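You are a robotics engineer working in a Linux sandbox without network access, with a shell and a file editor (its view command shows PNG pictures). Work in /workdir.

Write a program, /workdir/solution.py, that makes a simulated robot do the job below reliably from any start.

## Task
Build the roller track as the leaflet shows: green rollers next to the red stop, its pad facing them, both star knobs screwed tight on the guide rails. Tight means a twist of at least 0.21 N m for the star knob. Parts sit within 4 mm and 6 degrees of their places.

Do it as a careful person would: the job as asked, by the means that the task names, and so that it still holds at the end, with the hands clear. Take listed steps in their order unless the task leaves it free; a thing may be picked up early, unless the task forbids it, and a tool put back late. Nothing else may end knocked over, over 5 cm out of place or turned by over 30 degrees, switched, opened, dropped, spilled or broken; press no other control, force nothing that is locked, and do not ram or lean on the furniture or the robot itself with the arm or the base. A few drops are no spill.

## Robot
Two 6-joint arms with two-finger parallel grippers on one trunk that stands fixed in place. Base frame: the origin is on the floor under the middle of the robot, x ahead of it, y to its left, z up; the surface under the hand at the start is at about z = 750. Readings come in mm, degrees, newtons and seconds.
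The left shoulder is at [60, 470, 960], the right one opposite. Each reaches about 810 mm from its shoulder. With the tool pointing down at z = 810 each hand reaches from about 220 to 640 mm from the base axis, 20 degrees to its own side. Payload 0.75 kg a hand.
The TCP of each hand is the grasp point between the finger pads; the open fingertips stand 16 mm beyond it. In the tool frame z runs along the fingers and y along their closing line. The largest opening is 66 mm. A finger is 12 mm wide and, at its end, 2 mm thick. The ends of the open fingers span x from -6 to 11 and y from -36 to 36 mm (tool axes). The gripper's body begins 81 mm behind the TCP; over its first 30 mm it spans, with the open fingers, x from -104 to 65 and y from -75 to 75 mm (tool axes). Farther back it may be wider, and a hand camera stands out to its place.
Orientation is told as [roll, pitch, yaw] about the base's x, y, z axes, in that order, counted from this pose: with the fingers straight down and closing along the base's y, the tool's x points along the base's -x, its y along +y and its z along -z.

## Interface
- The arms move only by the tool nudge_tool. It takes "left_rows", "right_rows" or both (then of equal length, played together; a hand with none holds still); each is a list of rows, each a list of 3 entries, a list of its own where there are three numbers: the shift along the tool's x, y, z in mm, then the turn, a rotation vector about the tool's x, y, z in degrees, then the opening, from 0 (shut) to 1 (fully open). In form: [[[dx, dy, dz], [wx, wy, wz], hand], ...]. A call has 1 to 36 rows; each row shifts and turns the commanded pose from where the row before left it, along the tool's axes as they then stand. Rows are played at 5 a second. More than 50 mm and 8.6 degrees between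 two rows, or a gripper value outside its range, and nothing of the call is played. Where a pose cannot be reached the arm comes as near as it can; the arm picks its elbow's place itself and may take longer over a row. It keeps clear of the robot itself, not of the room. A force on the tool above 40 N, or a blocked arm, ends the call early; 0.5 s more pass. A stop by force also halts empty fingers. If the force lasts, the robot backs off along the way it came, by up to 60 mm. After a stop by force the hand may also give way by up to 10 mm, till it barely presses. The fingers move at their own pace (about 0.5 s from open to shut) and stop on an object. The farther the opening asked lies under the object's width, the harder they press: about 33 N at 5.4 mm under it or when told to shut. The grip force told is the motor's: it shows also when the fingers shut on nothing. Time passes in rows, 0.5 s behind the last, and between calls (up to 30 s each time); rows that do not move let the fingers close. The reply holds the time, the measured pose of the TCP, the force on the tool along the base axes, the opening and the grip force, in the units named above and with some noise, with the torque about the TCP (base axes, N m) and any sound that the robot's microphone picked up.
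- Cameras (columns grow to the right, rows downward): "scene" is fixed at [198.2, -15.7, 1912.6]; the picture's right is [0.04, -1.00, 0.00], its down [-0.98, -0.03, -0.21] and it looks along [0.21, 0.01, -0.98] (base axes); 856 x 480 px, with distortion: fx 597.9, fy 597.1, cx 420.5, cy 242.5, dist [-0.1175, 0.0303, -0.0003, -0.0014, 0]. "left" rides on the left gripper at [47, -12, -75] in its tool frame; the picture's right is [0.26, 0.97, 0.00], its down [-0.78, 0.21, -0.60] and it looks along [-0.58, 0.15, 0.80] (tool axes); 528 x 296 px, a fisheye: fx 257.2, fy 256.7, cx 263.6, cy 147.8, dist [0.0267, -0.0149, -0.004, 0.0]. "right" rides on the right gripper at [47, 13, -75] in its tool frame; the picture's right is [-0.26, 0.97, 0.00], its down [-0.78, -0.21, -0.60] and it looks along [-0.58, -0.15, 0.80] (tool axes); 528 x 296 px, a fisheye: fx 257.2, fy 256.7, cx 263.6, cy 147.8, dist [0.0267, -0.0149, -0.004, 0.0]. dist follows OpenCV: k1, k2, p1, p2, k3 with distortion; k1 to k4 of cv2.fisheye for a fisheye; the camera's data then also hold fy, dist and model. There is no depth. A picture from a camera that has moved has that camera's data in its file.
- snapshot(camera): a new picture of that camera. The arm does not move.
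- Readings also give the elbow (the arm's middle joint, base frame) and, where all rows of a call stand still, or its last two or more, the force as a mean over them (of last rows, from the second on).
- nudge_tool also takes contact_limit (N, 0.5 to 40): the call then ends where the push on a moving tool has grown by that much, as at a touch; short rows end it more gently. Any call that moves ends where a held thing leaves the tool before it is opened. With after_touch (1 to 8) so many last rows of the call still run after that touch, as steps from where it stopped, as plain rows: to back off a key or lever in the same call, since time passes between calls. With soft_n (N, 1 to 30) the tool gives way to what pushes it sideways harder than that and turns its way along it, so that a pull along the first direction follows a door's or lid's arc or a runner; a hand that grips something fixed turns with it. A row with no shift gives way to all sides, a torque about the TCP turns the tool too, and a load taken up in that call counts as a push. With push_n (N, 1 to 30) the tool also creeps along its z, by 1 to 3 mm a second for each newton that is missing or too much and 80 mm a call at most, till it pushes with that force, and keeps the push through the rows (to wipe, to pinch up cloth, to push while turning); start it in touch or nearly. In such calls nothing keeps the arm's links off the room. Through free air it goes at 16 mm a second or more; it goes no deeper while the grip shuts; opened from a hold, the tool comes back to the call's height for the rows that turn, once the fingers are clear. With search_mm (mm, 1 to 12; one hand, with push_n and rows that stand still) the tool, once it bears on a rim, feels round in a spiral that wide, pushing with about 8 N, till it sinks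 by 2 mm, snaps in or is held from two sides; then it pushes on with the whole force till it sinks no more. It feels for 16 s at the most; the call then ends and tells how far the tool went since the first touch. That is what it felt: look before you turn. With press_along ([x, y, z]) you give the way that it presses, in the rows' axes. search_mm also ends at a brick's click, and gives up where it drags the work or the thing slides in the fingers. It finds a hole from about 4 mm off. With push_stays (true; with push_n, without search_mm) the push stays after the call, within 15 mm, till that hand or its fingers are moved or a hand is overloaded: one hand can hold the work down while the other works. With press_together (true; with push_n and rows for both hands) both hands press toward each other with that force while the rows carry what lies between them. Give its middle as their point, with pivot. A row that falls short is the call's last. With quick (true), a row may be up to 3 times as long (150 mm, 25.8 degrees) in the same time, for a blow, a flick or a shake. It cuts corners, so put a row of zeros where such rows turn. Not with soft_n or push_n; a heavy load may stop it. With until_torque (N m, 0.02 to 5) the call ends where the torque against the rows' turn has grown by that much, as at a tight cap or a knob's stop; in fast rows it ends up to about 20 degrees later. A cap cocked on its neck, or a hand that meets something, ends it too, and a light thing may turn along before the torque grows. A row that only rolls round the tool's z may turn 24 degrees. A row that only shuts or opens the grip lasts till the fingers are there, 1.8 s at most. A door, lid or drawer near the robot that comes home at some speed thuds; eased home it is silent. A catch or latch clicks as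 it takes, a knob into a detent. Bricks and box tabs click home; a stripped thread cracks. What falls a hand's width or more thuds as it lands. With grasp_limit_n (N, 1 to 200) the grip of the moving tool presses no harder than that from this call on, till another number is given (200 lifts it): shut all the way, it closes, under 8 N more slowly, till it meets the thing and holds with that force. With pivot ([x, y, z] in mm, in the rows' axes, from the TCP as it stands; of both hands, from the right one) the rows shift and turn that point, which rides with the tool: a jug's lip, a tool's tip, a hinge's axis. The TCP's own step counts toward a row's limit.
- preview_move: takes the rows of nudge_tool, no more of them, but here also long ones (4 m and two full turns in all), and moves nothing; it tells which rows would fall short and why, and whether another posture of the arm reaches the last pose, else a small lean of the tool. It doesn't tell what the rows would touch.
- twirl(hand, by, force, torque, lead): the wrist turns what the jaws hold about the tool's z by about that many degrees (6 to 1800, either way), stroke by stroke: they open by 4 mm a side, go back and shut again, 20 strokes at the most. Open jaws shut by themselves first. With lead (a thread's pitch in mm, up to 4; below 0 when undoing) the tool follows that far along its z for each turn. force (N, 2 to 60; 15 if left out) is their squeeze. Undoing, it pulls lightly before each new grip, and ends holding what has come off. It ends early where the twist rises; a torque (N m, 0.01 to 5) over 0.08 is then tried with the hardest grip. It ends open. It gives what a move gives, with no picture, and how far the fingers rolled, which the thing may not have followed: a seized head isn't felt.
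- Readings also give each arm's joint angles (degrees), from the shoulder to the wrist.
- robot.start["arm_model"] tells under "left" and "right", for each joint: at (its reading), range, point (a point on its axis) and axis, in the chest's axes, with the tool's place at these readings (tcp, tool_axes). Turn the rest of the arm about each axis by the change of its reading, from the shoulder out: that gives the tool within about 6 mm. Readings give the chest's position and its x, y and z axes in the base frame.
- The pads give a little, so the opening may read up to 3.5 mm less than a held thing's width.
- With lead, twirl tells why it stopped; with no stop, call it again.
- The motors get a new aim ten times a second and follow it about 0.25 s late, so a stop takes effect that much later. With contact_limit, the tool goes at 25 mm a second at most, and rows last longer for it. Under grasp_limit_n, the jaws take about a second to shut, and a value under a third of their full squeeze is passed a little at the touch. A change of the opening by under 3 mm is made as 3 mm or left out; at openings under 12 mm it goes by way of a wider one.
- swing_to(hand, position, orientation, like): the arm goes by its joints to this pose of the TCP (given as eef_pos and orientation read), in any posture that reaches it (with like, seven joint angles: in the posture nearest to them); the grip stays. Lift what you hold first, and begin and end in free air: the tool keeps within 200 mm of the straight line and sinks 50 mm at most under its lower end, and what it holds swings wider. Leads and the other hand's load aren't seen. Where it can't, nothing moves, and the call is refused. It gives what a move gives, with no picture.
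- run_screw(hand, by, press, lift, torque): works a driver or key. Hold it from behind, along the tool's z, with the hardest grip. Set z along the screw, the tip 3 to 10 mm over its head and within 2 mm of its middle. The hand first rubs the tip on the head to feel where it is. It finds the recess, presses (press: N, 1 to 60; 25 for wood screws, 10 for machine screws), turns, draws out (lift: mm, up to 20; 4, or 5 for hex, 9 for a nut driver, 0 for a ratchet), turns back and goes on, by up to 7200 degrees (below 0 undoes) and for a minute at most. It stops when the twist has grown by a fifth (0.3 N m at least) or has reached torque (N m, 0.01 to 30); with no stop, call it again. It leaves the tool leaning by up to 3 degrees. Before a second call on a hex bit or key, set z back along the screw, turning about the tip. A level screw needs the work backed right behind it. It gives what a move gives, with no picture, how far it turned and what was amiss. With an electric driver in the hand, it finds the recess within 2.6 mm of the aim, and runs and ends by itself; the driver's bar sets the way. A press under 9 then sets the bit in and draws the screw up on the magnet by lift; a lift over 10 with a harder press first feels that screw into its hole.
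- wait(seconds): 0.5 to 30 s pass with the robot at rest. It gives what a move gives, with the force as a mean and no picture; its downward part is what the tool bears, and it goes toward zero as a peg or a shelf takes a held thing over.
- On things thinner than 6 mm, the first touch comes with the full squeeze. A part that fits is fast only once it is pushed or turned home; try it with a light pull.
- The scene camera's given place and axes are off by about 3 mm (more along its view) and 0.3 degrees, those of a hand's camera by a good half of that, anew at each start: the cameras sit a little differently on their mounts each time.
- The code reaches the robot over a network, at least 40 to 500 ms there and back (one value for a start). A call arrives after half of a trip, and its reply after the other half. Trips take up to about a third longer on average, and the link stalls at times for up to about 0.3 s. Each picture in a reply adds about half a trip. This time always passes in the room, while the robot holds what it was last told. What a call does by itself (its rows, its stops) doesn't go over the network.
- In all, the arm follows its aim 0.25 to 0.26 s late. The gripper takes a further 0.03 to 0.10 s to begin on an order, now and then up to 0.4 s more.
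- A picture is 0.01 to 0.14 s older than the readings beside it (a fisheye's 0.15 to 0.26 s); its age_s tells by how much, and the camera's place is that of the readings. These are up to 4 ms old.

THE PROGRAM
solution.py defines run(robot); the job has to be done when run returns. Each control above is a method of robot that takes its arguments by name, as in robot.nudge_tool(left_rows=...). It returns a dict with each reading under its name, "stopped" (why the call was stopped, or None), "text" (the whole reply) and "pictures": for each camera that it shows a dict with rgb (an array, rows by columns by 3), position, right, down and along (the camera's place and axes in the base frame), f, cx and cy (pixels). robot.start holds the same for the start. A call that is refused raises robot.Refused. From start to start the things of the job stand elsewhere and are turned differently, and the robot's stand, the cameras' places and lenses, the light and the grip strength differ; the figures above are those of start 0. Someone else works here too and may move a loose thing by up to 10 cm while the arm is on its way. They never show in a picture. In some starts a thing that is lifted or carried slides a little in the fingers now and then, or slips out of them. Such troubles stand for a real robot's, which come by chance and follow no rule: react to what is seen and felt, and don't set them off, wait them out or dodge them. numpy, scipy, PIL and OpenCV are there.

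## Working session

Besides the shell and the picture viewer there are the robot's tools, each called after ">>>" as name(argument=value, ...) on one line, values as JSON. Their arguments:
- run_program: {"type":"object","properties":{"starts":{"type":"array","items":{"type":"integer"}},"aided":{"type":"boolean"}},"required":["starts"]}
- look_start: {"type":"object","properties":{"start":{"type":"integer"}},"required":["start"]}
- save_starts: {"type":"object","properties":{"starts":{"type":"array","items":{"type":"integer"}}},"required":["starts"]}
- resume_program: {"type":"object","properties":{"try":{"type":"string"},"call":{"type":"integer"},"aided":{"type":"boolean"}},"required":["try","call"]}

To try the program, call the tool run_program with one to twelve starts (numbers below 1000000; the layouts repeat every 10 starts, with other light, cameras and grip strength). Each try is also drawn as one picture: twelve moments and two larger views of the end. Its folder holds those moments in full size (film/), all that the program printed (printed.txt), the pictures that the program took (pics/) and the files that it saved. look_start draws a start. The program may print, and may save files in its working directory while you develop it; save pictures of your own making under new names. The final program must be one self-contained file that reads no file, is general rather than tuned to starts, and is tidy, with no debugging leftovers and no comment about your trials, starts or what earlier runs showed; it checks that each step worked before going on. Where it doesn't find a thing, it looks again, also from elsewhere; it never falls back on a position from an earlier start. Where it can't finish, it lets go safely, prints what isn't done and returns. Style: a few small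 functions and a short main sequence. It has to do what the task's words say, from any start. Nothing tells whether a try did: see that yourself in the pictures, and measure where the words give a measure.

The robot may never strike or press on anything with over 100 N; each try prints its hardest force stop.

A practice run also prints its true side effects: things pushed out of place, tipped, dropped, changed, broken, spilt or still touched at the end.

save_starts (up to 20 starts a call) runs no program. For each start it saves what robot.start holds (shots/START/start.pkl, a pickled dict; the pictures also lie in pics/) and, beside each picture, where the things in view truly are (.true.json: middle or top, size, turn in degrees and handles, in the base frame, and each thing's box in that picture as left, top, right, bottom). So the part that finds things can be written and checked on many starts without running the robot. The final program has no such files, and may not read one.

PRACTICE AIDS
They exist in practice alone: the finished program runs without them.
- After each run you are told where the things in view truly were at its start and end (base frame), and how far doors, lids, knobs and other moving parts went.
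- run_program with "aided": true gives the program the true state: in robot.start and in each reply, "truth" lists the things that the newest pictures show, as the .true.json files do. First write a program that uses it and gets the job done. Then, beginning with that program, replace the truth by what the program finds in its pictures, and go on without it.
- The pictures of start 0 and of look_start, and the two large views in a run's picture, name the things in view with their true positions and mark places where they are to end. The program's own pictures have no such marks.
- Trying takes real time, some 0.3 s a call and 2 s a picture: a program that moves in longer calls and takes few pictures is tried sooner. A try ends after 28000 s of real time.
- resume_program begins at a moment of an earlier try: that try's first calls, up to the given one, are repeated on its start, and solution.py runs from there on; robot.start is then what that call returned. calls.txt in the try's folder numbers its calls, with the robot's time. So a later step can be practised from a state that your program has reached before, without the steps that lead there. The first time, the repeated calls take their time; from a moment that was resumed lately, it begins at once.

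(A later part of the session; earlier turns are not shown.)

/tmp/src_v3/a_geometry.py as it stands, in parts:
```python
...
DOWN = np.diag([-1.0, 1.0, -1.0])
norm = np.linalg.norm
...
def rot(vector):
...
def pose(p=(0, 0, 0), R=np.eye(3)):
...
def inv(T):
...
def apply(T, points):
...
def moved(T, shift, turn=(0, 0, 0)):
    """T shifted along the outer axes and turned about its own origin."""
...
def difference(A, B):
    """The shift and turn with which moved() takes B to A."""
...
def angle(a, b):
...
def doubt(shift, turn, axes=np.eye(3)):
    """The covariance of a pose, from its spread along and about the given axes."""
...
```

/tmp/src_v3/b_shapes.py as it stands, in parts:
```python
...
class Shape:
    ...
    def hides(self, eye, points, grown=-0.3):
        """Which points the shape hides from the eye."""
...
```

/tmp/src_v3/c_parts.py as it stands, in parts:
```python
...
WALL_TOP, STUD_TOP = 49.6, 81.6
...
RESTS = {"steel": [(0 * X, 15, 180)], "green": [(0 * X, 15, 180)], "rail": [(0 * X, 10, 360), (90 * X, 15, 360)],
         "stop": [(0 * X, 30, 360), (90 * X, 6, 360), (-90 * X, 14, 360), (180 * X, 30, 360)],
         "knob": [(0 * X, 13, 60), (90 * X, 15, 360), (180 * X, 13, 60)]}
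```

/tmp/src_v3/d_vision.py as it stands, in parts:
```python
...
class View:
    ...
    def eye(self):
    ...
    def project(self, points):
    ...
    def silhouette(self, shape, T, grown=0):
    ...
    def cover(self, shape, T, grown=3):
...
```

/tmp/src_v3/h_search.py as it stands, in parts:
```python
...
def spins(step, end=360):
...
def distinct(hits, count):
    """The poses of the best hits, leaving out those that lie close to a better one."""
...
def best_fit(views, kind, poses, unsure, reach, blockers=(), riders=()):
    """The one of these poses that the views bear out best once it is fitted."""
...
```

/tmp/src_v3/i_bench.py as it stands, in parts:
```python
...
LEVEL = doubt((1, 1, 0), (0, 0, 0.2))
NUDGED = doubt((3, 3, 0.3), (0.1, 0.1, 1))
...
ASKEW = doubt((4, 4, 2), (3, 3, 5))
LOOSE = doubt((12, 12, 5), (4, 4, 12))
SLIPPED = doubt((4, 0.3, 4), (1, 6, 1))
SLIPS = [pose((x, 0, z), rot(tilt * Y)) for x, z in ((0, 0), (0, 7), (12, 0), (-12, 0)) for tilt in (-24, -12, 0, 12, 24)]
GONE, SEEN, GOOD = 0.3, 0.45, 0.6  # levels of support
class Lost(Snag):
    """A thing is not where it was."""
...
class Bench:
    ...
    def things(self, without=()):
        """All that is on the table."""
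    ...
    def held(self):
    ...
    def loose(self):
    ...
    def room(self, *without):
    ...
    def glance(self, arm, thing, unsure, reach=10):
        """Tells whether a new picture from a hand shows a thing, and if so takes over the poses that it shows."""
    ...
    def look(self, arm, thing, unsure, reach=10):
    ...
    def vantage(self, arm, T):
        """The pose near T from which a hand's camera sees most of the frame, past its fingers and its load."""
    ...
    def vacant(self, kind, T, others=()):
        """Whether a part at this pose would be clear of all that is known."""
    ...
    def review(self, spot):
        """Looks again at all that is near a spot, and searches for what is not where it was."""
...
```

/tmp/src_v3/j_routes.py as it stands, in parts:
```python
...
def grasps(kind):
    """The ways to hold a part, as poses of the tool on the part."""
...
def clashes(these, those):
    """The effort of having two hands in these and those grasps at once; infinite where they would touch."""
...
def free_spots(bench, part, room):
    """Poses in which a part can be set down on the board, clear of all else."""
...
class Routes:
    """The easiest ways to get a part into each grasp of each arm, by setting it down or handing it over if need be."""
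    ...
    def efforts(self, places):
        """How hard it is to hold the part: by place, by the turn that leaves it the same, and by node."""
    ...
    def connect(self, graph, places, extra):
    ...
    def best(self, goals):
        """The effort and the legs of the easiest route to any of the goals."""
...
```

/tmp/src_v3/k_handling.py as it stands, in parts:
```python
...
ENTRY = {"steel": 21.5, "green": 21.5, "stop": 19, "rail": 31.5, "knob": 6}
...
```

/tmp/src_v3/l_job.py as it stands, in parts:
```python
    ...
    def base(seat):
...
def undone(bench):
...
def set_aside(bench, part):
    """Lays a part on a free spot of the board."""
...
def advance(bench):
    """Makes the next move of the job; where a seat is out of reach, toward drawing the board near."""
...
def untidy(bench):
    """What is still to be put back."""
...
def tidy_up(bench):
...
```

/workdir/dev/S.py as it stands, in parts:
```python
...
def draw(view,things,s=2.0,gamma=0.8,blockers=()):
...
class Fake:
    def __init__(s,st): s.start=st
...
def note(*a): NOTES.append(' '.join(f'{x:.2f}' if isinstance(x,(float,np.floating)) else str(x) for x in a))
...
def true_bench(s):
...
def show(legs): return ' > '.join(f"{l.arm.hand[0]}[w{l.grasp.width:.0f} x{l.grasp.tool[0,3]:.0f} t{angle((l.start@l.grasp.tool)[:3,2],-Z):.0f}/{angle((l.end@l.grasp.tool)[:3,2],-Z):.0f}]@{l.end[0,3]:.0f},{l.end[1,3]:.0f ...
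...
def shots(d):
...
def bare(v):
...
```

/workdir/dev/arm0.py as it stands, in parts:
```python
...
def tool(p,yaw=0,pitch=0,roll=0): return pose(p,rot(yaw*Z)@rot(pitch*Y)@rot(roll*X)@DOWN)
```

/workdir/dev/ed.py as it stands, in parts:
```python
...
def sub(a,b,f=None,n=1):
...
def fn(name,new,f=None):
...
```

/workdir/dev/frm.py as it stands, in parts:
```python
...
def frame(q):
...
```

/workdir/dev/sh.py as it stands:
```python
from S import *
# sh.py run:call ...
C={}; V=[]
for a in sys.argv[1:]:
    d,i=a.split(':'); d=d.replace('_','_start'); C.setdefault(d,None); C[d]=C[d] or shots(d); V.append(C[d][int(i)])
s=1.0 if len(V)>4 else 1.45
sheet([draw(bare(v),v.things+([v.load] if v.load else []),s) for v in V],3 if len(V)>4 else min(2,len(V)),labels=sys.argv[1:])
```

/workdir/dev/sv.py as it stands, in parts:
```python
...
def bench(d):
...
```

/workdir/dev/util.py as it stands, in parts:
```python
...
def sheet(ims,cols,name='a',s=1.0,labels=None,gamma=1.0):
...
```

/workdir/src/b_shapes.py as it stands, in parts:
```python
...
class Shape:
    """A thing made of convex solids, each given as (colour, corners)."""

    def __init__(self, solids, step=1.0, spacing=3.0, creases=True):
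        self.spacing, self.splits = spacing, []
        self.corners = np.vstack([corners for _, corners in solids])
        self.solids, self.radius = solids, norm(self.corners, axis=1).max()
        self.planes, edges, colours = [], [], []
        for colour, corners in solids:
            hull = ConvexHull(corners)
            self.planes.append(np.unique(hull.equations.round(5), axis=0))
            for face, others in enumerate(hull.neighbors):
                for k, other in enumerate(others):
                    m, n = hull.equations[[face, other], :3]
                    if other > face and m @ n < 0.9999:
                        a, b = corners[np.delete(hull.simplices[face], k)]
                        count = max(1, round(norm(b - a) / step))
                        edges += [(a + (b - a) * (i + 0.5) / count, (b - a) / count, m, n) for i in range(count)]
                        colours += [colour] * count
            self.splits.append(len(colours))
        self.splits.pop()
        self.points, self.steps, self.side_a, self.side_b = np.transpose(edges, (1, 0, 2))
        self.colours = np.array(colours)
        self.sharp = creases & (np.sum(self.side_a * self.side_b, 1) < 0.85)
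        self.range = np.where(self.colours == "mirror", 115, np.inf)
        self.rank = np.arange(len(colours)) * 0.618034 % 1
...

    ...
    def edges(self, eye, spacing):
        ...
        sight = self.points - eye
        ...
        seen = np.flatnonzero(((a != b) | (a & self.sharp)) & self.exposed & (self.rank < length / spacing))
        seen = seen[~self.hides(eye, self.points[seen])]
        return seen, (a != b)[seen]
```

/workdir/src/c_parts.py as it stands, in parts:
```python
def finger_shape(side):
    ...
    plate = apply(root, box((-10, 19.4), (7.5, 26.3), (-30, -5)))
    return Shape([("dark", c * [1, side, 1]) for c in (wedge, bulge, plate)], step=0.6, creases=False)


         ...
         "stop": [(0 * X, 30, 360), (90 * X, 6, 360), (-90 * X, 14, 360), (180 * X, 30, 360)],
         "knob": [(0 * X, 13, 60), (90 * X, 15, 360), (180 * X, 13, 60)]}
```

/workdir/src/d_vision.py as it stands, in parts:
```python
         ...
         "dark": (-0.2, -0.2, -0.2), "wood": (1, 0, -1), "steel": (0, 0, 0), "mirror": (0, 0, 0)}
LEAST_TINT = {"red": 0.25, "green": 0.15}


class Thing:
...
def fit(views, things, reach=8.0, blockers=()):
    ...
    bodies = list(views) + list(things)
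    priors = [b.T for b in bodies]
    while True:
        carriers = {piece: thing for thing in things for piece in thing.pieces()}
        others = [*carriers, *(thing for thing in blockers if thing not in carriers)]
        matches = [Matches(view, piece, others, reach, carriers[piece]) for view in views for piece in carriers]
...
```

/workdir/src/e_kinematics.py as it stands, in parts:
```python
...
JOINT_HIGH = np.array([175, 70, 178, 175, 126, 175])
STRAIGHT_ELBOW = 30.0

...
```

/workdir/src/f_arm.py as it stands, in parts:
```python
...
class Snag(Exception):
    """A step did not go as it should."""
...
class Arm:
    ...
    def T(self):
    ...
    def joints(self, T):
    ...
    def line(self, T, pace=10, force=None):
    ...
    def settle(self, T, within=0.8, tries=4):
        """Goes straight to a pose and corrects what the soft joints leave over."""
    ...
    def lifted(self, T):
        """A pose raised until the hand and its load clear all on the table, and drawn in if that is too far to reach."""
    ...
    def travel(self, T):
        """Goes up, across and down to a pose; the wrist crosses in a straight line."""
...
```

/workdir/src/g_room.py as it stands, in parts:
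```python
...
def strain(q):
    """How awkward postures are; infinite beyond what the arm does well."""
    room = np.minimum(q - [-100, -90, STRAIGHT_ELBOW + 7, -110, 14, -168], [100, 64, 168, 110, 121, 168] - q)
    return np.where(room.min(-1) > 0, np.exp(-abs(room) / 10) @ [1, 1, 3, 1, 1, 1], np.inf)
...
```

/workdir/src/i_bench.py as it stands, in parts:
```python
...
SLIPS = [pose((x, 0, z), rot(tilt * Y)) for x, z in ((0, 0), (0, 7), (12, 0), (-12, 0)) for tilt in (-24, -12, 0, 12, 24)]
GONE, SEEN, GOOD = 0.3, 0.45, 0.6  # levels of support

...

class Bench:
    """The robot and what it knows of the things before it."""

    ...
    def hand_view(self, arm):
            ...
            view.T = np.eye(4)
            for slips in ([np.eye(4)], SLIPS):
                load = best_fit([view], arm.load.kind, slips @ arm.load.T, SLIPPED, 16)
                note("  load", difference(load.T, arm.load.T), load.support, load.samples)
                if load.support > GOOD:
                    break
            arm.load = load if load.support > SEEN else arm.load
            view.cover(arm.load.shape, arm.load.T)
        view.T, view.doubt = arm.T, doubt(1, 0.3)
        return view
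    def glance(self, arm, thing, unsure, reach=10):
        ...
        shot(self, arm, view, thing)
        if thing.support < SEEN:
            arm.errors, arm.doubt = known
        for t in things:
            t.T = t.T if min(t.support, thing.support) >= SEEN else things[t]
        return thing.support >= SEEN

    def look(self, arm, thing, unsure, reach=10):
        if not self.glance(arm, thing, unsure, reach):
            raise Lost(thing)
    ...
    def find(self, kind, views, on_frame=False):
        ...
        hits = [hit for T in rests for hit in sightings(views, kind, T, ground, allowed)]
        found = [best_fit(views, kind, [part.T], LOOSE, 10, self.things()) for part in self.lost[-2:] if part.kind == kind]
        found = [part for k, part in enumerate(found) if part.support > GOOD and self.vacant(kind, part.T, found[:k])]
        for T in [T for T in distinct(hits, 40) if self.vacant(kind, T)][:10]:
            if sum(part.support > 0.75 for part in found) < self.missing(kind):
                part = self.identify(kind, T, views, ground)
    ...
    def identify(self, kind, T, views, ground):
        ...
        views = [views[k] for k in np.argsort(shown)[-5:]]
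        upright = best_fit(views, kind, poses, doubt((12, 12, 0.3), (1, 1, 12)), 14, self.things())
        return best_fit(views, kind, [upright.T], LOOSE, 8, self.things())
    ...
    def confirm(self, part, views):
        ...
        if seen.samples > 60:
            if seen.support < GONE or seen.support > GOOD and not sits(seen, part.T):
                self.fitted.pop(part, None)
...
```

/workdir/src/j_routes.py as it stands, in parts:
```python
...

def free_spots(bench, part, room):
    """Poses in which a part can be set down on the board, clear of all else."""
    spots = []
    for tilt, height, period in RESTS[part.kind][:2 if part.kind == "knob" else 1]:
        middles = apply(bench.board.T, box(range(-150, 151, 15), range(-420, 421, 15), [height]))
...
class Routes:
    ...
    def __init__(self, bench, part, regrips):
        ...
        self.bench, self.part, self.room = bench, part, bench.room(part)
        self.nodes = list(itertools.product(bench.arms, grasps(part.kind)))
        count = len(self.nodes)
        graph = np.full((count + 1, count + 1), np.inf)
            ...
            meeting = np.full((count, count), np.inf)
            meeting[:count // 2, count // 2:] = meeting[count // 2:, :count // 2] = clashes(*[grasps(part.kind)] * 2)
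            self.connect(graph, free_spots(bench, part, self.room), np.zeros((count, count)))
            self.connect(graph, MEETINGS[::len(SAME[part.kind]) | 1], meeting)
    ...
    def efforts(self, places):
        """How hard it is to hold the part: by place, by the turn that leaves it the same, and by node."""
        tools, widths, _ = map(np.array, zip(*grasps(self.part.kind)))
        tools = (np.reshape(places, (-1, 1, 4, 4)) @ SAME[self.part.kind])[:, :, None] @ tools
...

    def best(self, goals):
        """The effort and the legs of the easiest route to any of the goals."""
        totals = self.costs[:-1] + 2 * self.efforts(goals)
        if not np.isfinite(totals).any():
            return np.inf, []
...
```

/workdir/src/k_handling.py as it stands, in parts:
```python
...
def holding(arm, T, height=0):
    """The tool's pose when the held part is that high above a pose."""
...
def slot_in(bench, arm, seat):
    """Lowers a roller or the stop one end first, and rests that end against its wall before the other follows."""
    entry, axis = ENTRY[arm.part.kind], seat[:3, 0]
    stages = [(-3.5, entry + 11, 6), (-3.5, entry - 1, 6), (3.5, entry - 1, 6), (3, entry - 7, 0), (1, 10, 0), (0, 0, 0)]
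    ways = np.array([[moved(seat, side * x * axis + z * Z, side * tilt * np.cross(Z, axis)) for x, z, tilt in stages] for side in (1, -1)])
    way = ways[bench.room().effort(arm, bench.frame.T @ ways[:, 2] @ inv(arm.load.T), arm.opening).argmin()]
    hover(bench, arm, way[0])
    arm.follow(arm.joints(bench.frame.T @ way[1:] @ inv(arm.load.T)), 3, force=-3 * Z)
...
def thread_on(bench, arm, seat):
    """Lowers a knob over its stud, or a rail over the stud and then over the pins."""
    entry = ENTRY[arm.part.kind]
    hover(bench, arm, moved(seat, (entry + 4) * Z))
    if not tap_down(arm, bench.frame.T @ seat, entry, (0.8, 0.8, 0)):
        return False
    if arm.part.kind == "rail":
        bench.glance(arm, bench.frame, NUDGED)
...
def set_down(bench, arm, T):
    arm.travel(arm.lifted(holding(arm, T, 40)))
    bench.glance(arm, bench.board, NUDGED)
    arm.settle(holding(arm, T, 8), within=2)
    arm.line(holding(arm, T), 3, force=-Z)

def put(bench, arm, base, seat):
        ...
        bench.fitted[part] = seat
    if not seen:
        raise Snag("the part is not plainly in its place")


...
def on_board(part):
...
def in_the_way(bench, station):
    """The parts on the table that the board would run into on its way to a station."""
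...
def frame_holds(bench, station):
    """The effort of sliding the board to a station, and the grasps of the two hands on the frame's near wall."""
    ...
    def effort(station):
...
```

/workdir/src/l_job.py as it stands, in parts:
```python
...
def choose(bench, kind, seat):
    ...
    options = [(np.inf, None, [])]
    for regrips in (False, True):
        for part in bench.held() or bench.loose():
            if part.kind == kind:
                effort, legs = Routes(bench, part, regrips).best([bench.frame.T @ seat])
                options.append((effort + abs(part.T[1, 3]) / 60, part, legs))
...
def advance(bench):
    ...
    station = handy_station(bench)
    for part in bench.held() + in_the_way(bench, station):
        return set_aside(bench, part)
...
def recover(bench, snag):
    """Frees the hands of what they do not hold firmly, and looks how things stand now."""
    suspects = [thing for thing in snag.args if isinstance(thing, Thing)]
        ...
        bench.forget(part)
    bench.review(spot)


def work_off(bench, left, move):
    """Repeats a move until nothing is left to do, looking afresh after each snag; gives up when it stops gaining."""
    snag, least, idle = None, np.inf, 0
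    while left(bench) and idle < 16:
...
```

View /workdir/v/a.png

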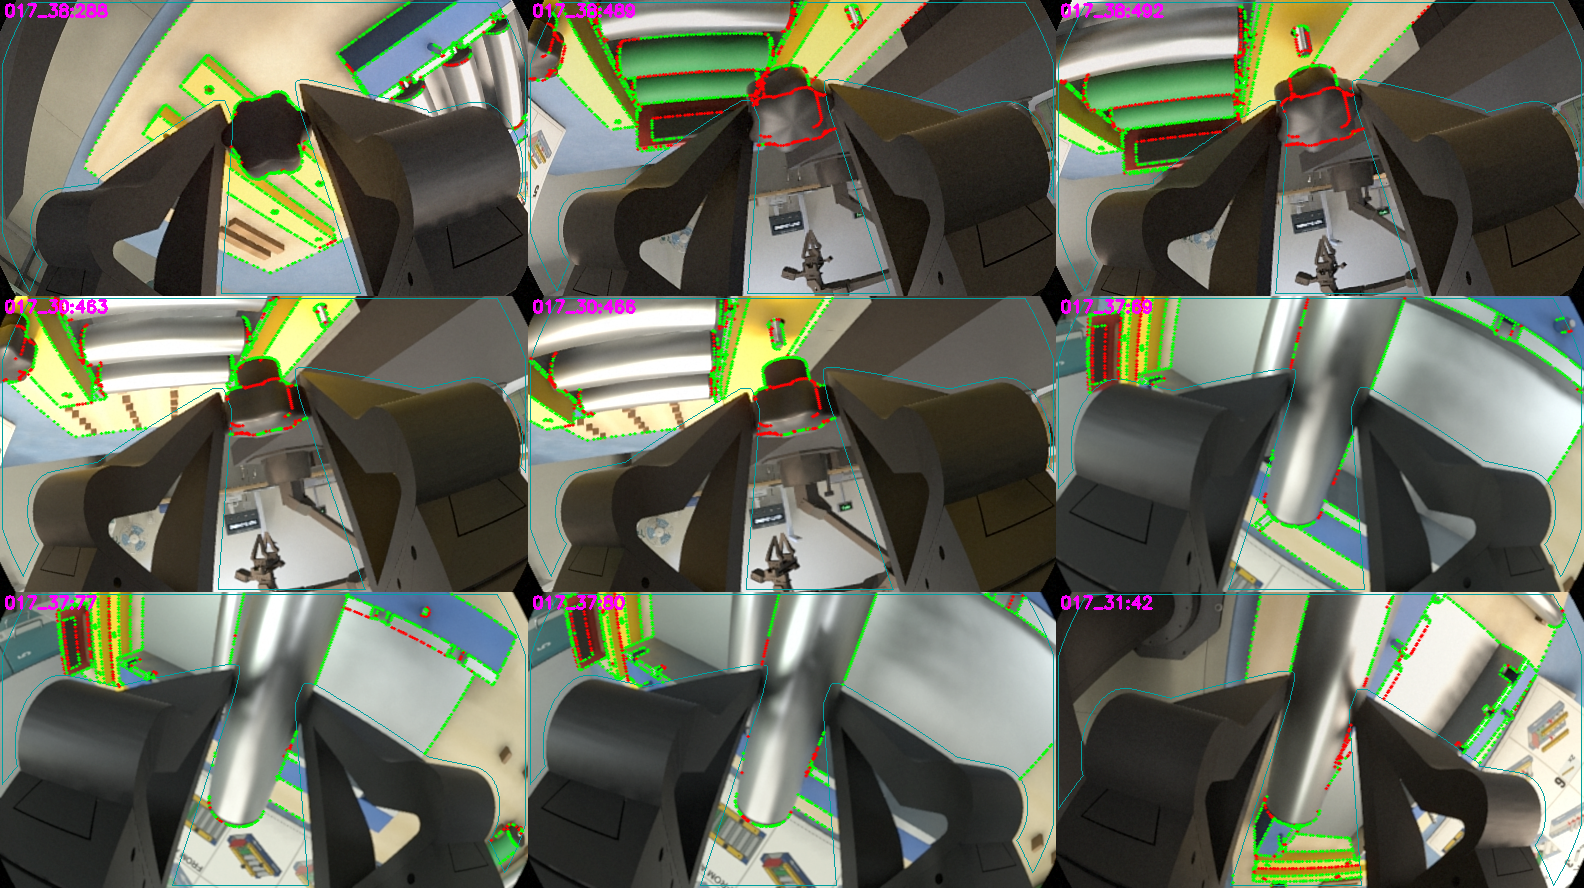

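```bash
cd /workdir/dev; ./nt 017_start38 440 472; ./py <<'E'
ims=[];lab=[]
for d,ii in (('38',(251,253,275,277,279,296,471,478,480,482,489,506)),):
    SS=shots('017_start'+d)
    for i in ii:
        v=SS[i]; k=v.load or min((t for t in v.things if t.kind=='knob'),key=lambda t:norm(t.T[:3,3]-v.T[:3,3])); im=draw(bare(v),[k],3,gamma=0.5); c=(v.project(k.T[:3,3])*3).astype(int)
        im=np.pad(im,((200,200),(200,200),(0,0)))[c[1]+50:c[1]+350,c[0]+50:c[0]+350]; ims.append(im); lab.append(f'{d}:{i}')
        print(i,[(t['centre'],t['tilt']) for t in v.truth if 'knob' in t['name']],k.T[:3,3],angle(k.T[:3,2],Z))
sheet(ims,4,labels=lab)
E
```

```text
440 closed 31.00 31
442 stroke [-0.1 -0.5 0.2]
444 closed 30.70 31
446 stroke [ 0.7 -0.5 0.8]
448 closed 30.70 31
449 STOPPED nudge_tool stopped in row 7 (right hand): the torque grew by the amount asked; the commanded pose is now the measured one
450 twist -78.51 0.15
451 twist -76.43 0.28
452 twist -73.98 0.41
453 twist -71.08 0.46
454 twist -68.12 0.45
455 twist -65.68 0.61
456 stroke [-0.1 -0.9 0.5]
459 MARK 10
459 choose knob inf 0
459 choose knob 13.85 2
459 leg right knob 33 [ 280 -335 777.] [ 411 -486 776.]
461 look knob [ 0.6 1.6 -0.1 0 1.5 -2.2] 0.75 120 arm [-0.1 0 -0.3]
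463 look knob [-0.3 0.6 0.4 -3.7 3.9 -0.2] 0.78 192 arm [0 -0.1 -0.3]
467 at grasp [-0.3 -2.2 -1.1 -0.3 0.2 -0.4]
468 closed 31.70 33
469 MARK 10
471 load [ 3 0 -2.3 -0.4 -0.7 0.5] 0.73 188
471 look board [-0.9 1.4 0 0 0 0 ] 0.98 49 arm [ 0.1 -0.1 -0.1]
251 [([357.0, -491.0, 763.0], 180), ([379.0, -344.0, 775.0], 0)] [ 352.63 -489.07  764.07] 169.18752329284945
253 [([357.0, -491.0, 763.0], 180), ([379.0, -344.0, 775.0], 0)] [ 353.05 -489.43  764.12] 168.50252635928368
275 [([440.0, -340.0, 776.0], 60), ([379.0, -344.0, 775.0], 0)] [ 438.07 -333.85  772.37] 89.51954393011304
277 [([440.0, -340.0, 776.0], 60), ([379.0, -344.0, 775.0], 0)] [ 437.61 -335.63  774.11] 89.06792510273068
279 [([440.0, -340.0, 776.0], 60), ([379.0, -344.0, 775.0], 0)] [ 436.62 -334.4   777.3 ] 86.14814982918453
296 [([343.0, -148.0, 778.0], 90), ([379.0, -344.0, 775.0], 0)] [ 342.98 -145.26  777.19] 89.19501051324815
471 [([412.0, -488.0, 893.0], 94), ([503.0, -161.0, 845.0], 0)] [ 408.76 -486.07  894.  ] 90.67968781480596
478 [([413.0, -479.0, 776.0], 60), ([503.0, -161.0, 845.0], 0)] [ 410.15 -480.6   776.97] 88.3305495571132
480 [([413.0, -479.0, 776.0], 60), ([503.0, -161.0, 845.0], 0)] [ 409.15 -479.66  776.99] 89.0190414369869
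482 [([413.0, -479.0, 776.0], 60), ([503.0, -161.0, 845.0], 0)] [ 409.28 -479.62  777.01] 91.3459045986706
489 [([391.0, -154.0, 886.0], 32), ([503.0, -161.0, 845.0], 0)] [ 389.82 -153.27  889.57] 0.8194431392387818
506 [([344.0, -141.0, 845.0], 0), ([503.0, -162.0, 845.0], 0)] [ 344.88 -143.44  847.93] 0.48781692285254724
```

View /workdir/v/a.png

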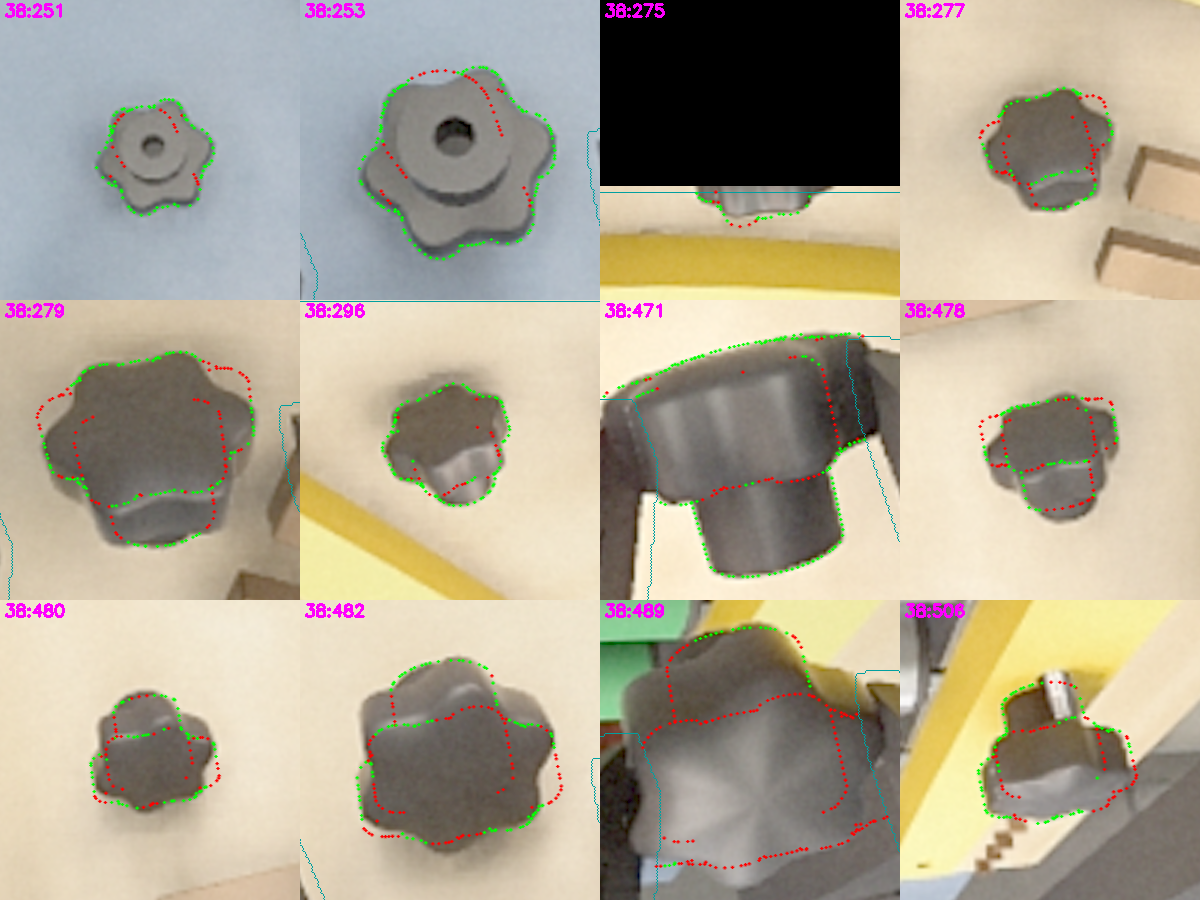

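```bash
cp -r /workdir/src /tmp/src_v4; cd /workdir/dev; python3 - <<'E'
from ed import *
sub("seen = seen[~self.hides(eye, self.points[seen])]","seen = seen[~self.hides(eye, eye + sight[seen] * (3 if self.plain else 1))]")
sub("def __init__(self, solids, step=1.0, spacing=3.0, creases=True):\n        self.spacing, self.splits = spacing, []","def __init__(self, solids, step=1.0, spacing=3.0, plain=False):\n        self.spacing, self.plain, self.splits = spacing, plain, []")
sub('''each given as (colour, corners)."""''','''each given as (colour, corners); a plain one shows only its silhouette."""''')
sub("self.sharp = creases & (np.sum(self.side_a * self.side_b, 1) < 0.85)","self.sharp = (np.sum(self.side_a * self.side_b, 1) < 0.85) & (not plain)")
sub("creases=False","plain=True",n=2)
sub('"knob": [(0 * X, 13, 60), (90 * X, 15, 360), (180 * X, 13, 60)]','"knob": [(0 * X, 13, 60), (60 * X, 14, 360), (90 * X, 15.5, 360), (180 * X, 13, 60)]')
E
./py <<'E'
for s in (30,31,32,33,34,55,36,37,38,39):
    SS=shots(f'017_start{s}'); o=[]
    for i,v in SS.items():
        if v.kind!='knob': continue
        ks=[t for t in v.things if t.kind=='knob']
        if not ks: continue
        k=min(ks,key=lambda t:norm(t.T[:3,3]-apply(v.T,50*Z))); t=min((t for t in v.truth if 'knob' in t['name']),key=lambda t:norm(t['centre']-k.T[:3,3]))
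        r=best_fit([v],'knob',[k.T],ASKEW,6,[x for x in v.things if x is not k])
        o.append(f"{i}:{r.support:.2f}/{r.samples} t{angle(r.T[:3,2],Z):.0f}:{t['tilt']}"+'^'*int(k.T[2,3]>820))
    print(s,' '.join(o))
E
```

```text
30 276:0.79/78 t87:90 278:0.69/129 t87:90 292:0.97/84 t86:90 385:0.97/83 t1:0 387:0.97/124 t3:0 404:0.89/98 t2:0^ 455:0.96/82 t87:90 457:0.90/123 t89:90 477:0.38/95 t1:0^
31 405:0.97/77 t2:0 407:0.96/113 t1:0 430:0.90/88 t0:0^ 484:0.97/71 t2:0 486:0.94/122 t2:0 510:0.69/97 t1:0^
32 333:0.64/5 t0:0 335:0.80/130 t1:0 356:0.87/96 t4:0^ 513:0.85/69 t172:180 515:0.92/121 t167:180 523:0.00/0 t0:0^ 538:0.00/0 t0:0^ 553:0.00/0 t0:0^ 568:0.50/47 t2:0^ 570:0.00/0 t0:0^ 604:0.98/87 t1:0^
33 371:0.97/77 t2:0 373:0.97/115 t2:0 394:0.90/93 t2:0^ 447:0.97/80 t0:0 449:0.97/123 t1:0 471:0.73/101 t2:0^
34 406:0.96/75 t2:0 408:0.96/123 t1:0 431:0.92/93 t1:0^ 494:0.96/73 t2:0 496:0.96/112 t1:0 516:0.95/90 t2:0^
55 359:0.98/80 t2:0 361:0.98/122 t2:0 423:0.87/100 t1:0^ 477:0.98/82 t2:0 479:0.97/121 t1:0 498:0.96/96 t2:0^
36 331:0.97/81 t0:0 333:0.98/121 t1:0 355:0.75/97 t3:0^ 410:0.97/74 t1:0 412:0.97/111 t0:0 431:0.98/87 t1:0^
37 433:0.96/81 t3:0 435:0.97/126 t2:0 554:0.95/98 t2:0^ 607:0.94/75 t2:0 609:0.94/118 t2:0 631:0.96/91 t2:0^
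38 251:0.95/69 t169:180 253:0.90/111 t170:180 275:0.76/25 t89:60 277:0.70/83 t86:60 279:0.61/128 t81:60 296:0.97/84 t89:90 384:0.97/77 t2:0 386:0.98/117 t1:0 409:0.88/90 t1:0^ 461:0.94/83 t88:90 463:0.95/140 t85:90 478:0.63/82 t85:60 480:0.63/79 t89:60 482:0.59/126 t93:60 506:0.72/85 t1:0^ 508:0.90/82 t1:0^ 510:0.87/118 t1:0^ 530:0.70/91 t2:0^
39 282:0.95/76 t2:0 284:0.96/122 t2:0 298:0.97/75 t2:0 413:0.97/72 t1:0 415:0.96/118 t1:0 436:0.95/85 t1:0^ 523:0.95/76 t2:0 525:0.86/107 t1:0 542:0.75/90 t1:0^
```

```bash
cd /workdir/dev; ./nt 017_start32 508 600 | grep -v tap; python3 sh.py 017_32:523 017_32:538 017_32:553 017_32:568 017_32:570 017_32:333
```

```text
510 MARK 10
510 choose knob inf 0
510 choose knob 17.01 2
510 leg right knob 33 [ 322 -477 763.] [400 0 990.]
513 look knob [ 1 0.9 2.4 2.7 -1.2 0.6] 0.55 99 arm [0 0 -0.3]
515 look knob [-0.2 -0.3 1.8 5.9 -0.4 0.3] 0.69 159 arm [ 0.1 0.1 -0.2]
517 at grasp [ 0.3 0.7 -0.7 0 0.1 -0.1]
518 closed 31.90 33
519 MARK 10
521 leg left knob 30 [400 0 990.] [358 21 851.]
523 look knob [-0.6 2.3 -1.2 -3.3 -0.2 -2.7] 0.36 69 arm [-0.1 -0.1 0.2]
523 SNAG knob
534 again board [ 1 0.1 0 0 0 0 ] 0.97
534 again frame [ 1.1 1.3 0 0 0 0.1] 0.70
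534 MARK 10
534 choose knob inf 0
534 choose knob 9.89 2
534 leg right knob 33 [400 0 990.] [400 0 990.]
534 MARK 10
536 leg left knob 30 [400 0 990.] [358 21 851.]
538 look knob [-1.2 2.7 -0.8 -2.5 -0.1 -2.5] 0.38 69 arm [ 0 -0.1 0.1]
538 SNAG knob
549 again board [-0.6 -3.5 0 0 0 0.1] 0.97
549 again frame [ 0.2 0.7 0 0 0 -0.1] 0.70
549 MARK 10
549 choose knob inf 0
549 choose knob 12.82 2
549 leg right knob 33 [400 0 990.] [400 0 990.]
549 MARK 10
551 leg left knob 30 [400 0 990.] [358 21 851.]
553 look knob [-3.3 10.2 -5.3 1.3 -1.6 -5.1] 0.26 89 arm [ 0.1 -0.3 0.4]
553 SNAG knob
564 again board [-0.6 -3.2 0 0 0 0.1] 0.97
564 again frame [-0.5 0.2 0 0 0 -0.1] 0.68
564 MARK 10
564 choose knob inf 0
564 choose knob 10.62 2
564 leg right knob 33 [400 0 990.] [400 0 990.]
564 MARK 10
566 leg left knob 30 [400 0 990.] [358 21 851.]
568 look knob [ 0.9 0.5 -1.5 -0.8 -1.3 -1.4] 0.72 28 arm [-0.1 0.1 -0.1]
570 look knob [-0.3 1.5 0.6 -0.7 0.4 0.1] 0.77 52 arm [-0.1 -0.2 0.9]
573 at grasp [3 1.5 0.3 0.1 0.2 0.5]
574 closed 33.00 30
579 MARK 10
581 load [ 0 0.1 -2.3 -0.3 1 0.7] 0.58 120
581 load [ -0.8 0.1 -3.7 -0.2 -10.7 1.1] 0.58 118
581 look frame [0 0.1 -0.1 0 0 0.3] 0.53 785 arm [ 0 0 0.5]
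584 load [ 0.1 -0.1 0 -0.4 0 1 ] 0.70 116
584 look frame [ 0.4 -0.1 0 0 0 -0.2] 0.51 652 arm [-0.2 0 -0.1]
585 hover [ 0.2 0.3 -0.7 0.1 0.3 0.3]
599 down [-1.5 0.6 1.5 0.4 0.6 0 ]
```

View /workdir/v/a.png

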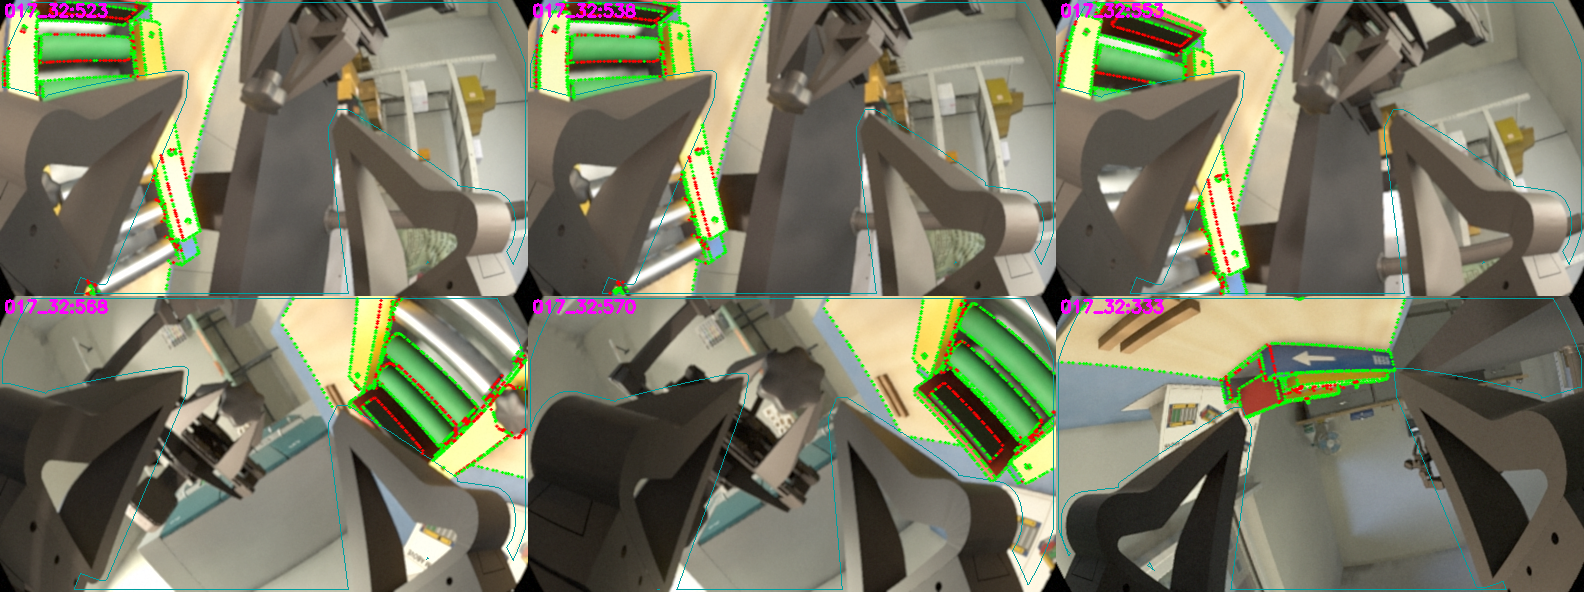

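```bash
cd /workdir/dev; python3 - <<'E'
from ed import *
# knob doubt
sub('''    priors = [b.T for b in bodies]
''','''    priors = [b.T for b in bodies]
    for knob in (thing for thing in things if thing.kind == "knob"):
        knob.doubt = KNOB_TILT @ knob.doubt @ KNOB_TILT + doubt(0, (0, 0, 15), knob.T[:3, :3])
''')
sub('''LEAST_TINT = {"red": 0.25, "green": 0.15}
''','''LEAST_TINT = {"red": 0.25, "green": 0.15}
KNOB_TILT = np.diag([1, 1, 1, 0.25, 0.25, 1])  # a knob's silhouette shows its spin well and its tilt badly
''')
sub("STRAIGHT_ELBOW = 30.0","STRAIGHT_ELBOW = 38.0")
sub("STRAIGHT_ELBOW + 7","STRAIGHT_ELBOW + 5")
sub("GONE, SEEN, GOOD = 0.3, 0.45, 0.6  #","GONE, SEEN, GOOD, SURE = 0.22, 0.45, 0.6, 0.85  #")
fn('sits','''
def sits(part, seat, slack=1):
    off = difference(part.T, seat)
    turn = angle(part.T[:3, 2], seat[:3, 2]) if part.kind == "knob" else norm(off[3:])
    return norm(off[:3]) < 3.5 * slack and turn < 5 * slack
''')
sub('''            for slips in ([np.eye(4)], SLIPS):
                load = best_fit([view], arm.load.kind, slips @ arm.load.T, SLIPPED, 16)
                note("  load", difference(load.T, arm.load.T), load.support, load.samples)
                if load.support > GOOD:
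                    break
            arm.load = load if load.support > SEEN else arm.load
            view.cover(arm.load.shape, arm.load.T)
''','''            arm.load = refit_load(view, arm.load)
            view.cover(arm.load.shape, arm.load.T)
''')
sub('''class Bench:
''','''def refit_load(view, load):
    """A held part as a view from the tool shows it; it counts as having slipped far only on clear evidence."""
    seen = best_fit([view], load.kind, [load.T], SLIPPED, 16)
    if seen.support < GOOD + 0.1:
        slipped = best_fit([view], load.kind, SLIPS @ load.T, SLIPPED, 16)
        note("  slip?", difference(slipped.T, load.T), slipped.support, seen.support)
        seen = slipped if slipped.support > max(seen.support + 0.15, GOOD) else seen
    note("  load", difference(seen.T, load.T), seen.support, seen.samples)
    seen.T = seen.T if seen.support > SEEN else load.T
    return seen


class Bench:
''')
sub('''        if thing.support < SEEN:
            arm.errors, arm.doubt = known
        for t in things:
            t.T = t.T if min(t.support, thing.support) >= SEEN else things[t]
        return thing.support >= SEEN
''','''        enough = SEEN - 0.04 * min(self.setbacks, 3)
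        if thing.support < enough:
            arm.errors, arm.doubt = known
        for t in things:
            t.T = t.T if min(t.support, thing.support) >= enough else things[t]
        return thing.support >= enough
''')
sub("if not self.glance(arm, thing, unsure, reach):","if not self.glance(arm, thing, unsure, reach) and thing not in self.held():")
sub('''        found = [best_fit(views, kind, [part.T], LOOSE, 10, self.things()) for part in self.lost[-2:] if part.kind == kind]
        found = [part for k, part in enumerate(found) if part.support > GOOD and self.vacant(kind, part.T, found[:k])]
        for T in [T for T in distinct(hits, 40) if self.vacant(kind, T)][:10]:
''','''        leads, found = [part.T for part in self.lost[-2:] if part.kind == kind] + distinct(hits, 40), []
        for T in [T for T in leads if self.vacant(kind, T)][:10]:
''')
sub('''        upright = best_fit(views, kind, poses, doubt''','''        upright = best_fit(views, kind, poses + [T], doubt''')
sub("seen.support > GOOD and not sits(seen, part.T):","seen.support > GOOD and not sits(seen, part.T, 2):")
# routes
sub('''        self.nodes = list(itertools.product(bench.arms, grasps(part.kind)))
''','''        self.grasps = grasps(part.kind) + [arm.grasp for arm in bench.arms if arm.part is part]
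        self.nodes = list(itertools.product(bench.arms, self.grasps))
''')
sub("clashes(*[grasps(part.kind)] * 2)","clashes(self.grasps, self.grasps)")
sub("zip(*grasps(self.part.kind))","zip(*self.grasps)")
sub('''    def best(self, goals):
        """The effort and the legs of the easiest route to any of the goals."""
        totals = self.costs[:-1] + 2 * self.efforts(goals)
''','''    def best(self, goals, from_above=False):
        """The effort and the legs of the easiest route to any of the goals."""
        leans = np.array([angle(grasp.tool[:3, 2], -Z) for _, grasp in self.nodes])
        totals = self.costs[:-1] + 2 * self.efforts(goals) + from_above * (leans / 22) ** 4
''')
sub(".best([bench.frame.T @ seat])",'.best([bench.frame.T @ seat], from_above=kind == "knob")')
sub('''def free_spots(bench, part, room):
    """Poses in which a part can be set down on the board, clear of all else."""
    spots = []
    for tilt, height, period in RESTS[part.kind][:2 if part.kind == "knob" else 1]:''','''def free_spots(bench, part, room, rests):
    """Poses in which a part can be set down on the board, clear of all else, in its first so many ways of lying."""
    spots = []
    for tilt, height, period in RESTS[part.kind][:rests]:''')
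sub("self.connect(graph, free_spots(bench, part, self.room), ",'self.connect(graph, free_spots(bench, part, self.room, 3 if part.kind == "knob" else 1), ')
sub('''    for regrips in (False, True):
        routes = Routes(bench, part, regrips)
        legs = routes.best(free_spots(bench, part, routes.room))[1]''','''    for regrips, rests in itertools.product((False, True), (1, 4)):
        routes = Routes(bench, part, regrips)
        legs = routes.best(free_spots(bench, part, routes.room, rests))[1]''')
sub("for part in bench.held() or bench.loose():","for part in bench.loose():")
sub("for part in bench.held() + in_the_way(bench, station):","for part in in_the_way(bench, station):")
sub('''    bench.review(spot)
''','''    bench.review(spot)
    for arm in bench.arms:
        if arm.part:
            arm.grasp = arm.grasp._replace(tool=inv(arm.load.T))
            set_aside(bench, arm.part)
''')
sub('"""Frees the hands of what they do not hold firmly, and looks how things stand now."""','"""Looks how things stand now, and frees the hands."""')
# handling
fn('hover','''
def mind_load(bench, arm, T):
    """Makes sure that the held part has not turned in the fingers too far to be put at a pose."""
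    turn = abs(difference(arm.load.T, inv(arm.grasp.tool))[4])
    if turn > 6 and not np.isfinite(bench.room().effort(arm, holding(arm, T, 5)[None], arm.opening)[0]):
        raise Snag("the part has turned in the fingers")


def hover(bench, arm, seat, place):
    """Brings the held part to a place over its seat, looking at part and frame on the way."""
    arm.travel(bench.vantage(arm, holding(arm, bench.frame.T @ place, 30)))
    bench.look(arm, bench.frame, NUDGED)
    if arm.load.support < GONE:
        raise Snag("the part does not lie in the fingers as it should")
    mind_load(bench, arm, bench.frame.T @ seat)
    arm.line(arm.lifted(holding(arm, bench.frame.T @ place, 6)), 20)
    arm.line(holding(arm, bench.frame.T @ place, 6), 20)
    bench.glance(arm, bench.frame, LEVEL, 4)
    mind_load(bench, arm, bench.frame.T @ seat)
    arm.settle(holding(arm, bench.frame.T @ place), within=0.6, tries=5)
    note("  hover", difference(arm.T, holding(arm, bench.frame.T @ place)))
''')
sub('''    entry, axis = ENTRY[arm.part.kind], seat[:3, 0]
    stages = [(-3.5, entry + 11, 6), (-3.5, entry - 1, 6), (3.5, entry - 1, 6), (3, entry - 7, 0), (1, 10, 0), (0, 0, 0)]
    ways = np.array([[moved(seat, side * x * axis + z * Z, side * tilt * np.cross(Z, axis)) for x, z, tilt in stages] for side in (1, -1)])
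''','''    entry = ENTRY[arm.part.kind]
    stages = [(-5, entry + 11, 6), (-5, entry - 1, 6), (4, entry - 1, 6), (4, entry - 7, 0), (1, 10, 0), (0, 0, 0)]
    ways = np.array([[pose((0, side * y, WALL_TOP), rot(-side * tilt * X)) @ moved(seat, (z - WALL_TOP) * Z)
                      for y, z, tilt in stages] for side in (1, -1)])
''')
sub("hover(bench, arm, way[0])","hover(bench, arm, seat, way[0])")
sub("hover(bench, arm, moved(seat, (entry + 4) * Z))","hover(bench, arm, seat, moved(seat, (entry + 4) * Z))")
sub('''    bench.glance(arm, bench.board, NUDGED)
''','''    bench.glance(arm, bench.board, NUDGED)
    mind_load(bench, arm, T)
''')
sub('''    if not seen:
        raise Snag("the part is not plainly in its place")
''','''    if base is bench.board and part.support < SURE:
        raise Lost(part)
    if not seen:
        raise Snag("the part is not plainly in its place")
''')
E
cat > p2.py <<'E'
from S import *
import S
def carry(b,part,legs,base):
    O.append(f'{part.kind}: '+show(legs)); part.T=legs[-1].end
    if base is b.frame: b.fitted[part]=inv(base.T)@legs[-1].end
def slide_board(b,st):
    e,h=frame_holds(b,st); O.append(f'SLIDE {b.board.T[:2,3]}->{st[:2,3]} e{e:.1f} {[round(x.tool[0,3]) for x in h]}'); W=st@inv(b.board.T)
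    if not np.isfinite(e) or norm(st-b.board.T)<10: raise Snag
    for t in [p for p in b.loose() if on_board(p)]+[b.board,b.frame]: t.T=W@t.T
def tighten(b,knob,seat):
    b.fitted[knob]=seat; holds=b.frame.T@moved(seat,8.5*Z)@spins(30)@pose(R=DOWN); e=[b.room(knob).effort(a,holds).min() for a in b.arms]; O.append('screw elbow %.0f'%b.arms[np.argmin(e)].joints(holds[0])[2]+' FAIL'*int(not np.isfinite(min(e))))
S.carry=carry; S.slide_board=slide_board; S.tighten=tighten
for s in map(int,sys.argv[1:]):
    b=true_bench(s-20); O=[]; t0=time.time()
    try:
        while undone(b): advance(b)
        while untidy(b): tidy_up(b)
    except Snag: O.append('FAIL')
    print(s,'%.0fs'%(time.time()-t0),'\n    '.join(o for o in O if '>' in o or 'FAIL' in o or 'knob' in o or 'screw' in o))
E
./par p2.py
```

```text
20 3s knob: r[w33 x0 t45/45]@430,-395
    SLIDE [445. -20.]->[ 382. -140.] e1.7 [-124, 128]
    knob: r[w30 x2 t15/15]@442,-110
    screw elbow 68
    knob: r[w30 x2 t15/15]@282,-110
    screw elbow 100
    SLIDE [ 382. -140.]->[433. -20.] e1.7 [-124, 128]
21 10s steel: l[w30 x-0 t0/10]@395,100 > r[w30 x5 t31/30]@498,-144
    steel: l[w30 x-5 t30/31]@395,100 > r[w30 x5 t31/30]@506,-93
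    stop: r[w20 x-19 t30/30]@395,100 > l[w20 x4 t30/30]@545,158
    SLIDE [545. -20.]->[ 440. -140.] e3.0 [89, -124]
    knob: r[w30 x2 t15/15]@490,-158
    screw elbow 65
    knob: r[w30 x-0 t0/0]@332,-133
    screw elbow 97
    SLIDE [ 440. -140.]->[533. -20.] e3.0 [89, -122]
22 22s stop: r[w60 x3 t15/58]@400,0^ > l[w12 x-37 t42/68]@400,0^ > r[w20 x11 t68/30]@531,-86
    rail: r[w30 x-18 t15/15]@295,-150 > l[w30 x-20 t30/30]@508,88
    knob: r[w30 x2 t15/15]@295,15 > l[w30 x-2 t15/15]@490,112
    screw elbow 53
    knob: r[w33 x0 t30/61]@400,0^ > l[w30 x-2 t79/15]@359,21
    screw elbow 62
23 11s steel: l[w30 x2 t15/15]@395,45 > r[w30 x4 t30/31]@532,-113
    steel: l[w30 x-5 t30/30]@395,0 > r[w30 x3 t18/18]@542,-62
    steel: l[w30 x-0 t20/0]@425,225 > l[w30 x5 t30/36]@562,40
    stop: r[w20 x-4 t30/30]@410,-30 > l[w20 x4 t30/30]@591,187
    SLIDE [545.  30.]->[ 440. -160.] e4.7 [91, -124]
    knob: r[w30 x2 t15/15]@529,-201
    screw elbow 62
    knob: r[w30 x-0 t0/0]@372,-170
    screw elbow 98
    SLIDE [ 440. -160.]->[533.  30.] e4.6 [91, -124]
24 9s green: l[w30 x2 t15/15]@295,40 > r[w30 x-2 t15/15]@476,-150
    green: l[w30 x-0 t0/0]@295,40 > r[w30 x-3 t15/18]@475,-98
    stop: r[w60 x-43 t15/66]@400,0^ > l[w20 x17 t58/15]@325,-5 > r[w20 x-17 t15/15]@477,-196
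    SLIDE [445. -20.]->[ 382. -160.] e1.8 [-127, 128]
    knob: r[w30 x2 t15/15]@490,-149
    screw elbow 63
    knob: r[w33 x0 t15/15]@330,-151
    screw elbow 101
    SLIDE [ 382. -160.]->[433. -20.] e1.8 [-127, 128]
25 2s SLIDE [445. -20.]->[ 382. -140.] e1.7 [-124, 128]
    knob: r[w33 x0 t15/15]@442,-110
    screw elbow 68
    knob: r[w30 x2 t15/15]@282,-110
    screw elbow 100
    SLIDE [ 382. -140.]->[433. -20.] e1.7 [-124, 128]
26 1s SLIDE [445.  30.]->[ 382. -140.] e1.8 [-124, 128]
    knob: r[w30 x2 t15/15]@442,-110
    screw elbow 68
    knob: r[w30 x2 t15/15]@282,-110
    screw elbow 100
    SLIDE [ 382. -140.]->[433.  30.] e1.8 [-124, 128]
27 2s SLIDE [445. -20.]->[ 382. -140.] e1.7 [-124, 128]
    knob: r[w30 x2 t15/15]@442,-110
    screw elbow 68
    knob: r[w33 x0 t15/15]@282,-110
    screw elbow 100
    SLIDE [ 382. -140.]->[433. -20.] e1.7 [-124, 128]
28 19s stop: r[w20 x-0 t0/0]@325,-45 > l[w20 x17 t15/15]@495,220
    knob: r[w17 x-3 t15/15]@415,-390
    SLIDE [445.  30.]->[ 382. -160.] e3.0 [89, -124]
    knob: r[w30 x2 t15/15]@502,-160
    screw elbow 62
    knob: r[w33 x0 t45/45]@307,-565 > r[w33 x0 t60/30]@343,-152
    screw elbow 99
    SLIDE [ 382. -160.]->[433.  30.] e3.0 [89, -124]
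29 7s stop: r[w20 x-41 t45/39]@400,0^ > l[w20 x19 t53/30]@431,130
    knob: r[w33 x0 t30/30]@400,-380
    SLIDE [445. -20.]->[382. -60.] e2.2 [128, -124]
    knob: r[w33 x0 t15/15]@415,-107
    screw elbow 75
    knob: r[w30 x-2 t15/15]@257,-80
    screw elbow 96
    SLIDE [382. -60.]->[433. -20.] e2.2 [128, -124]
```

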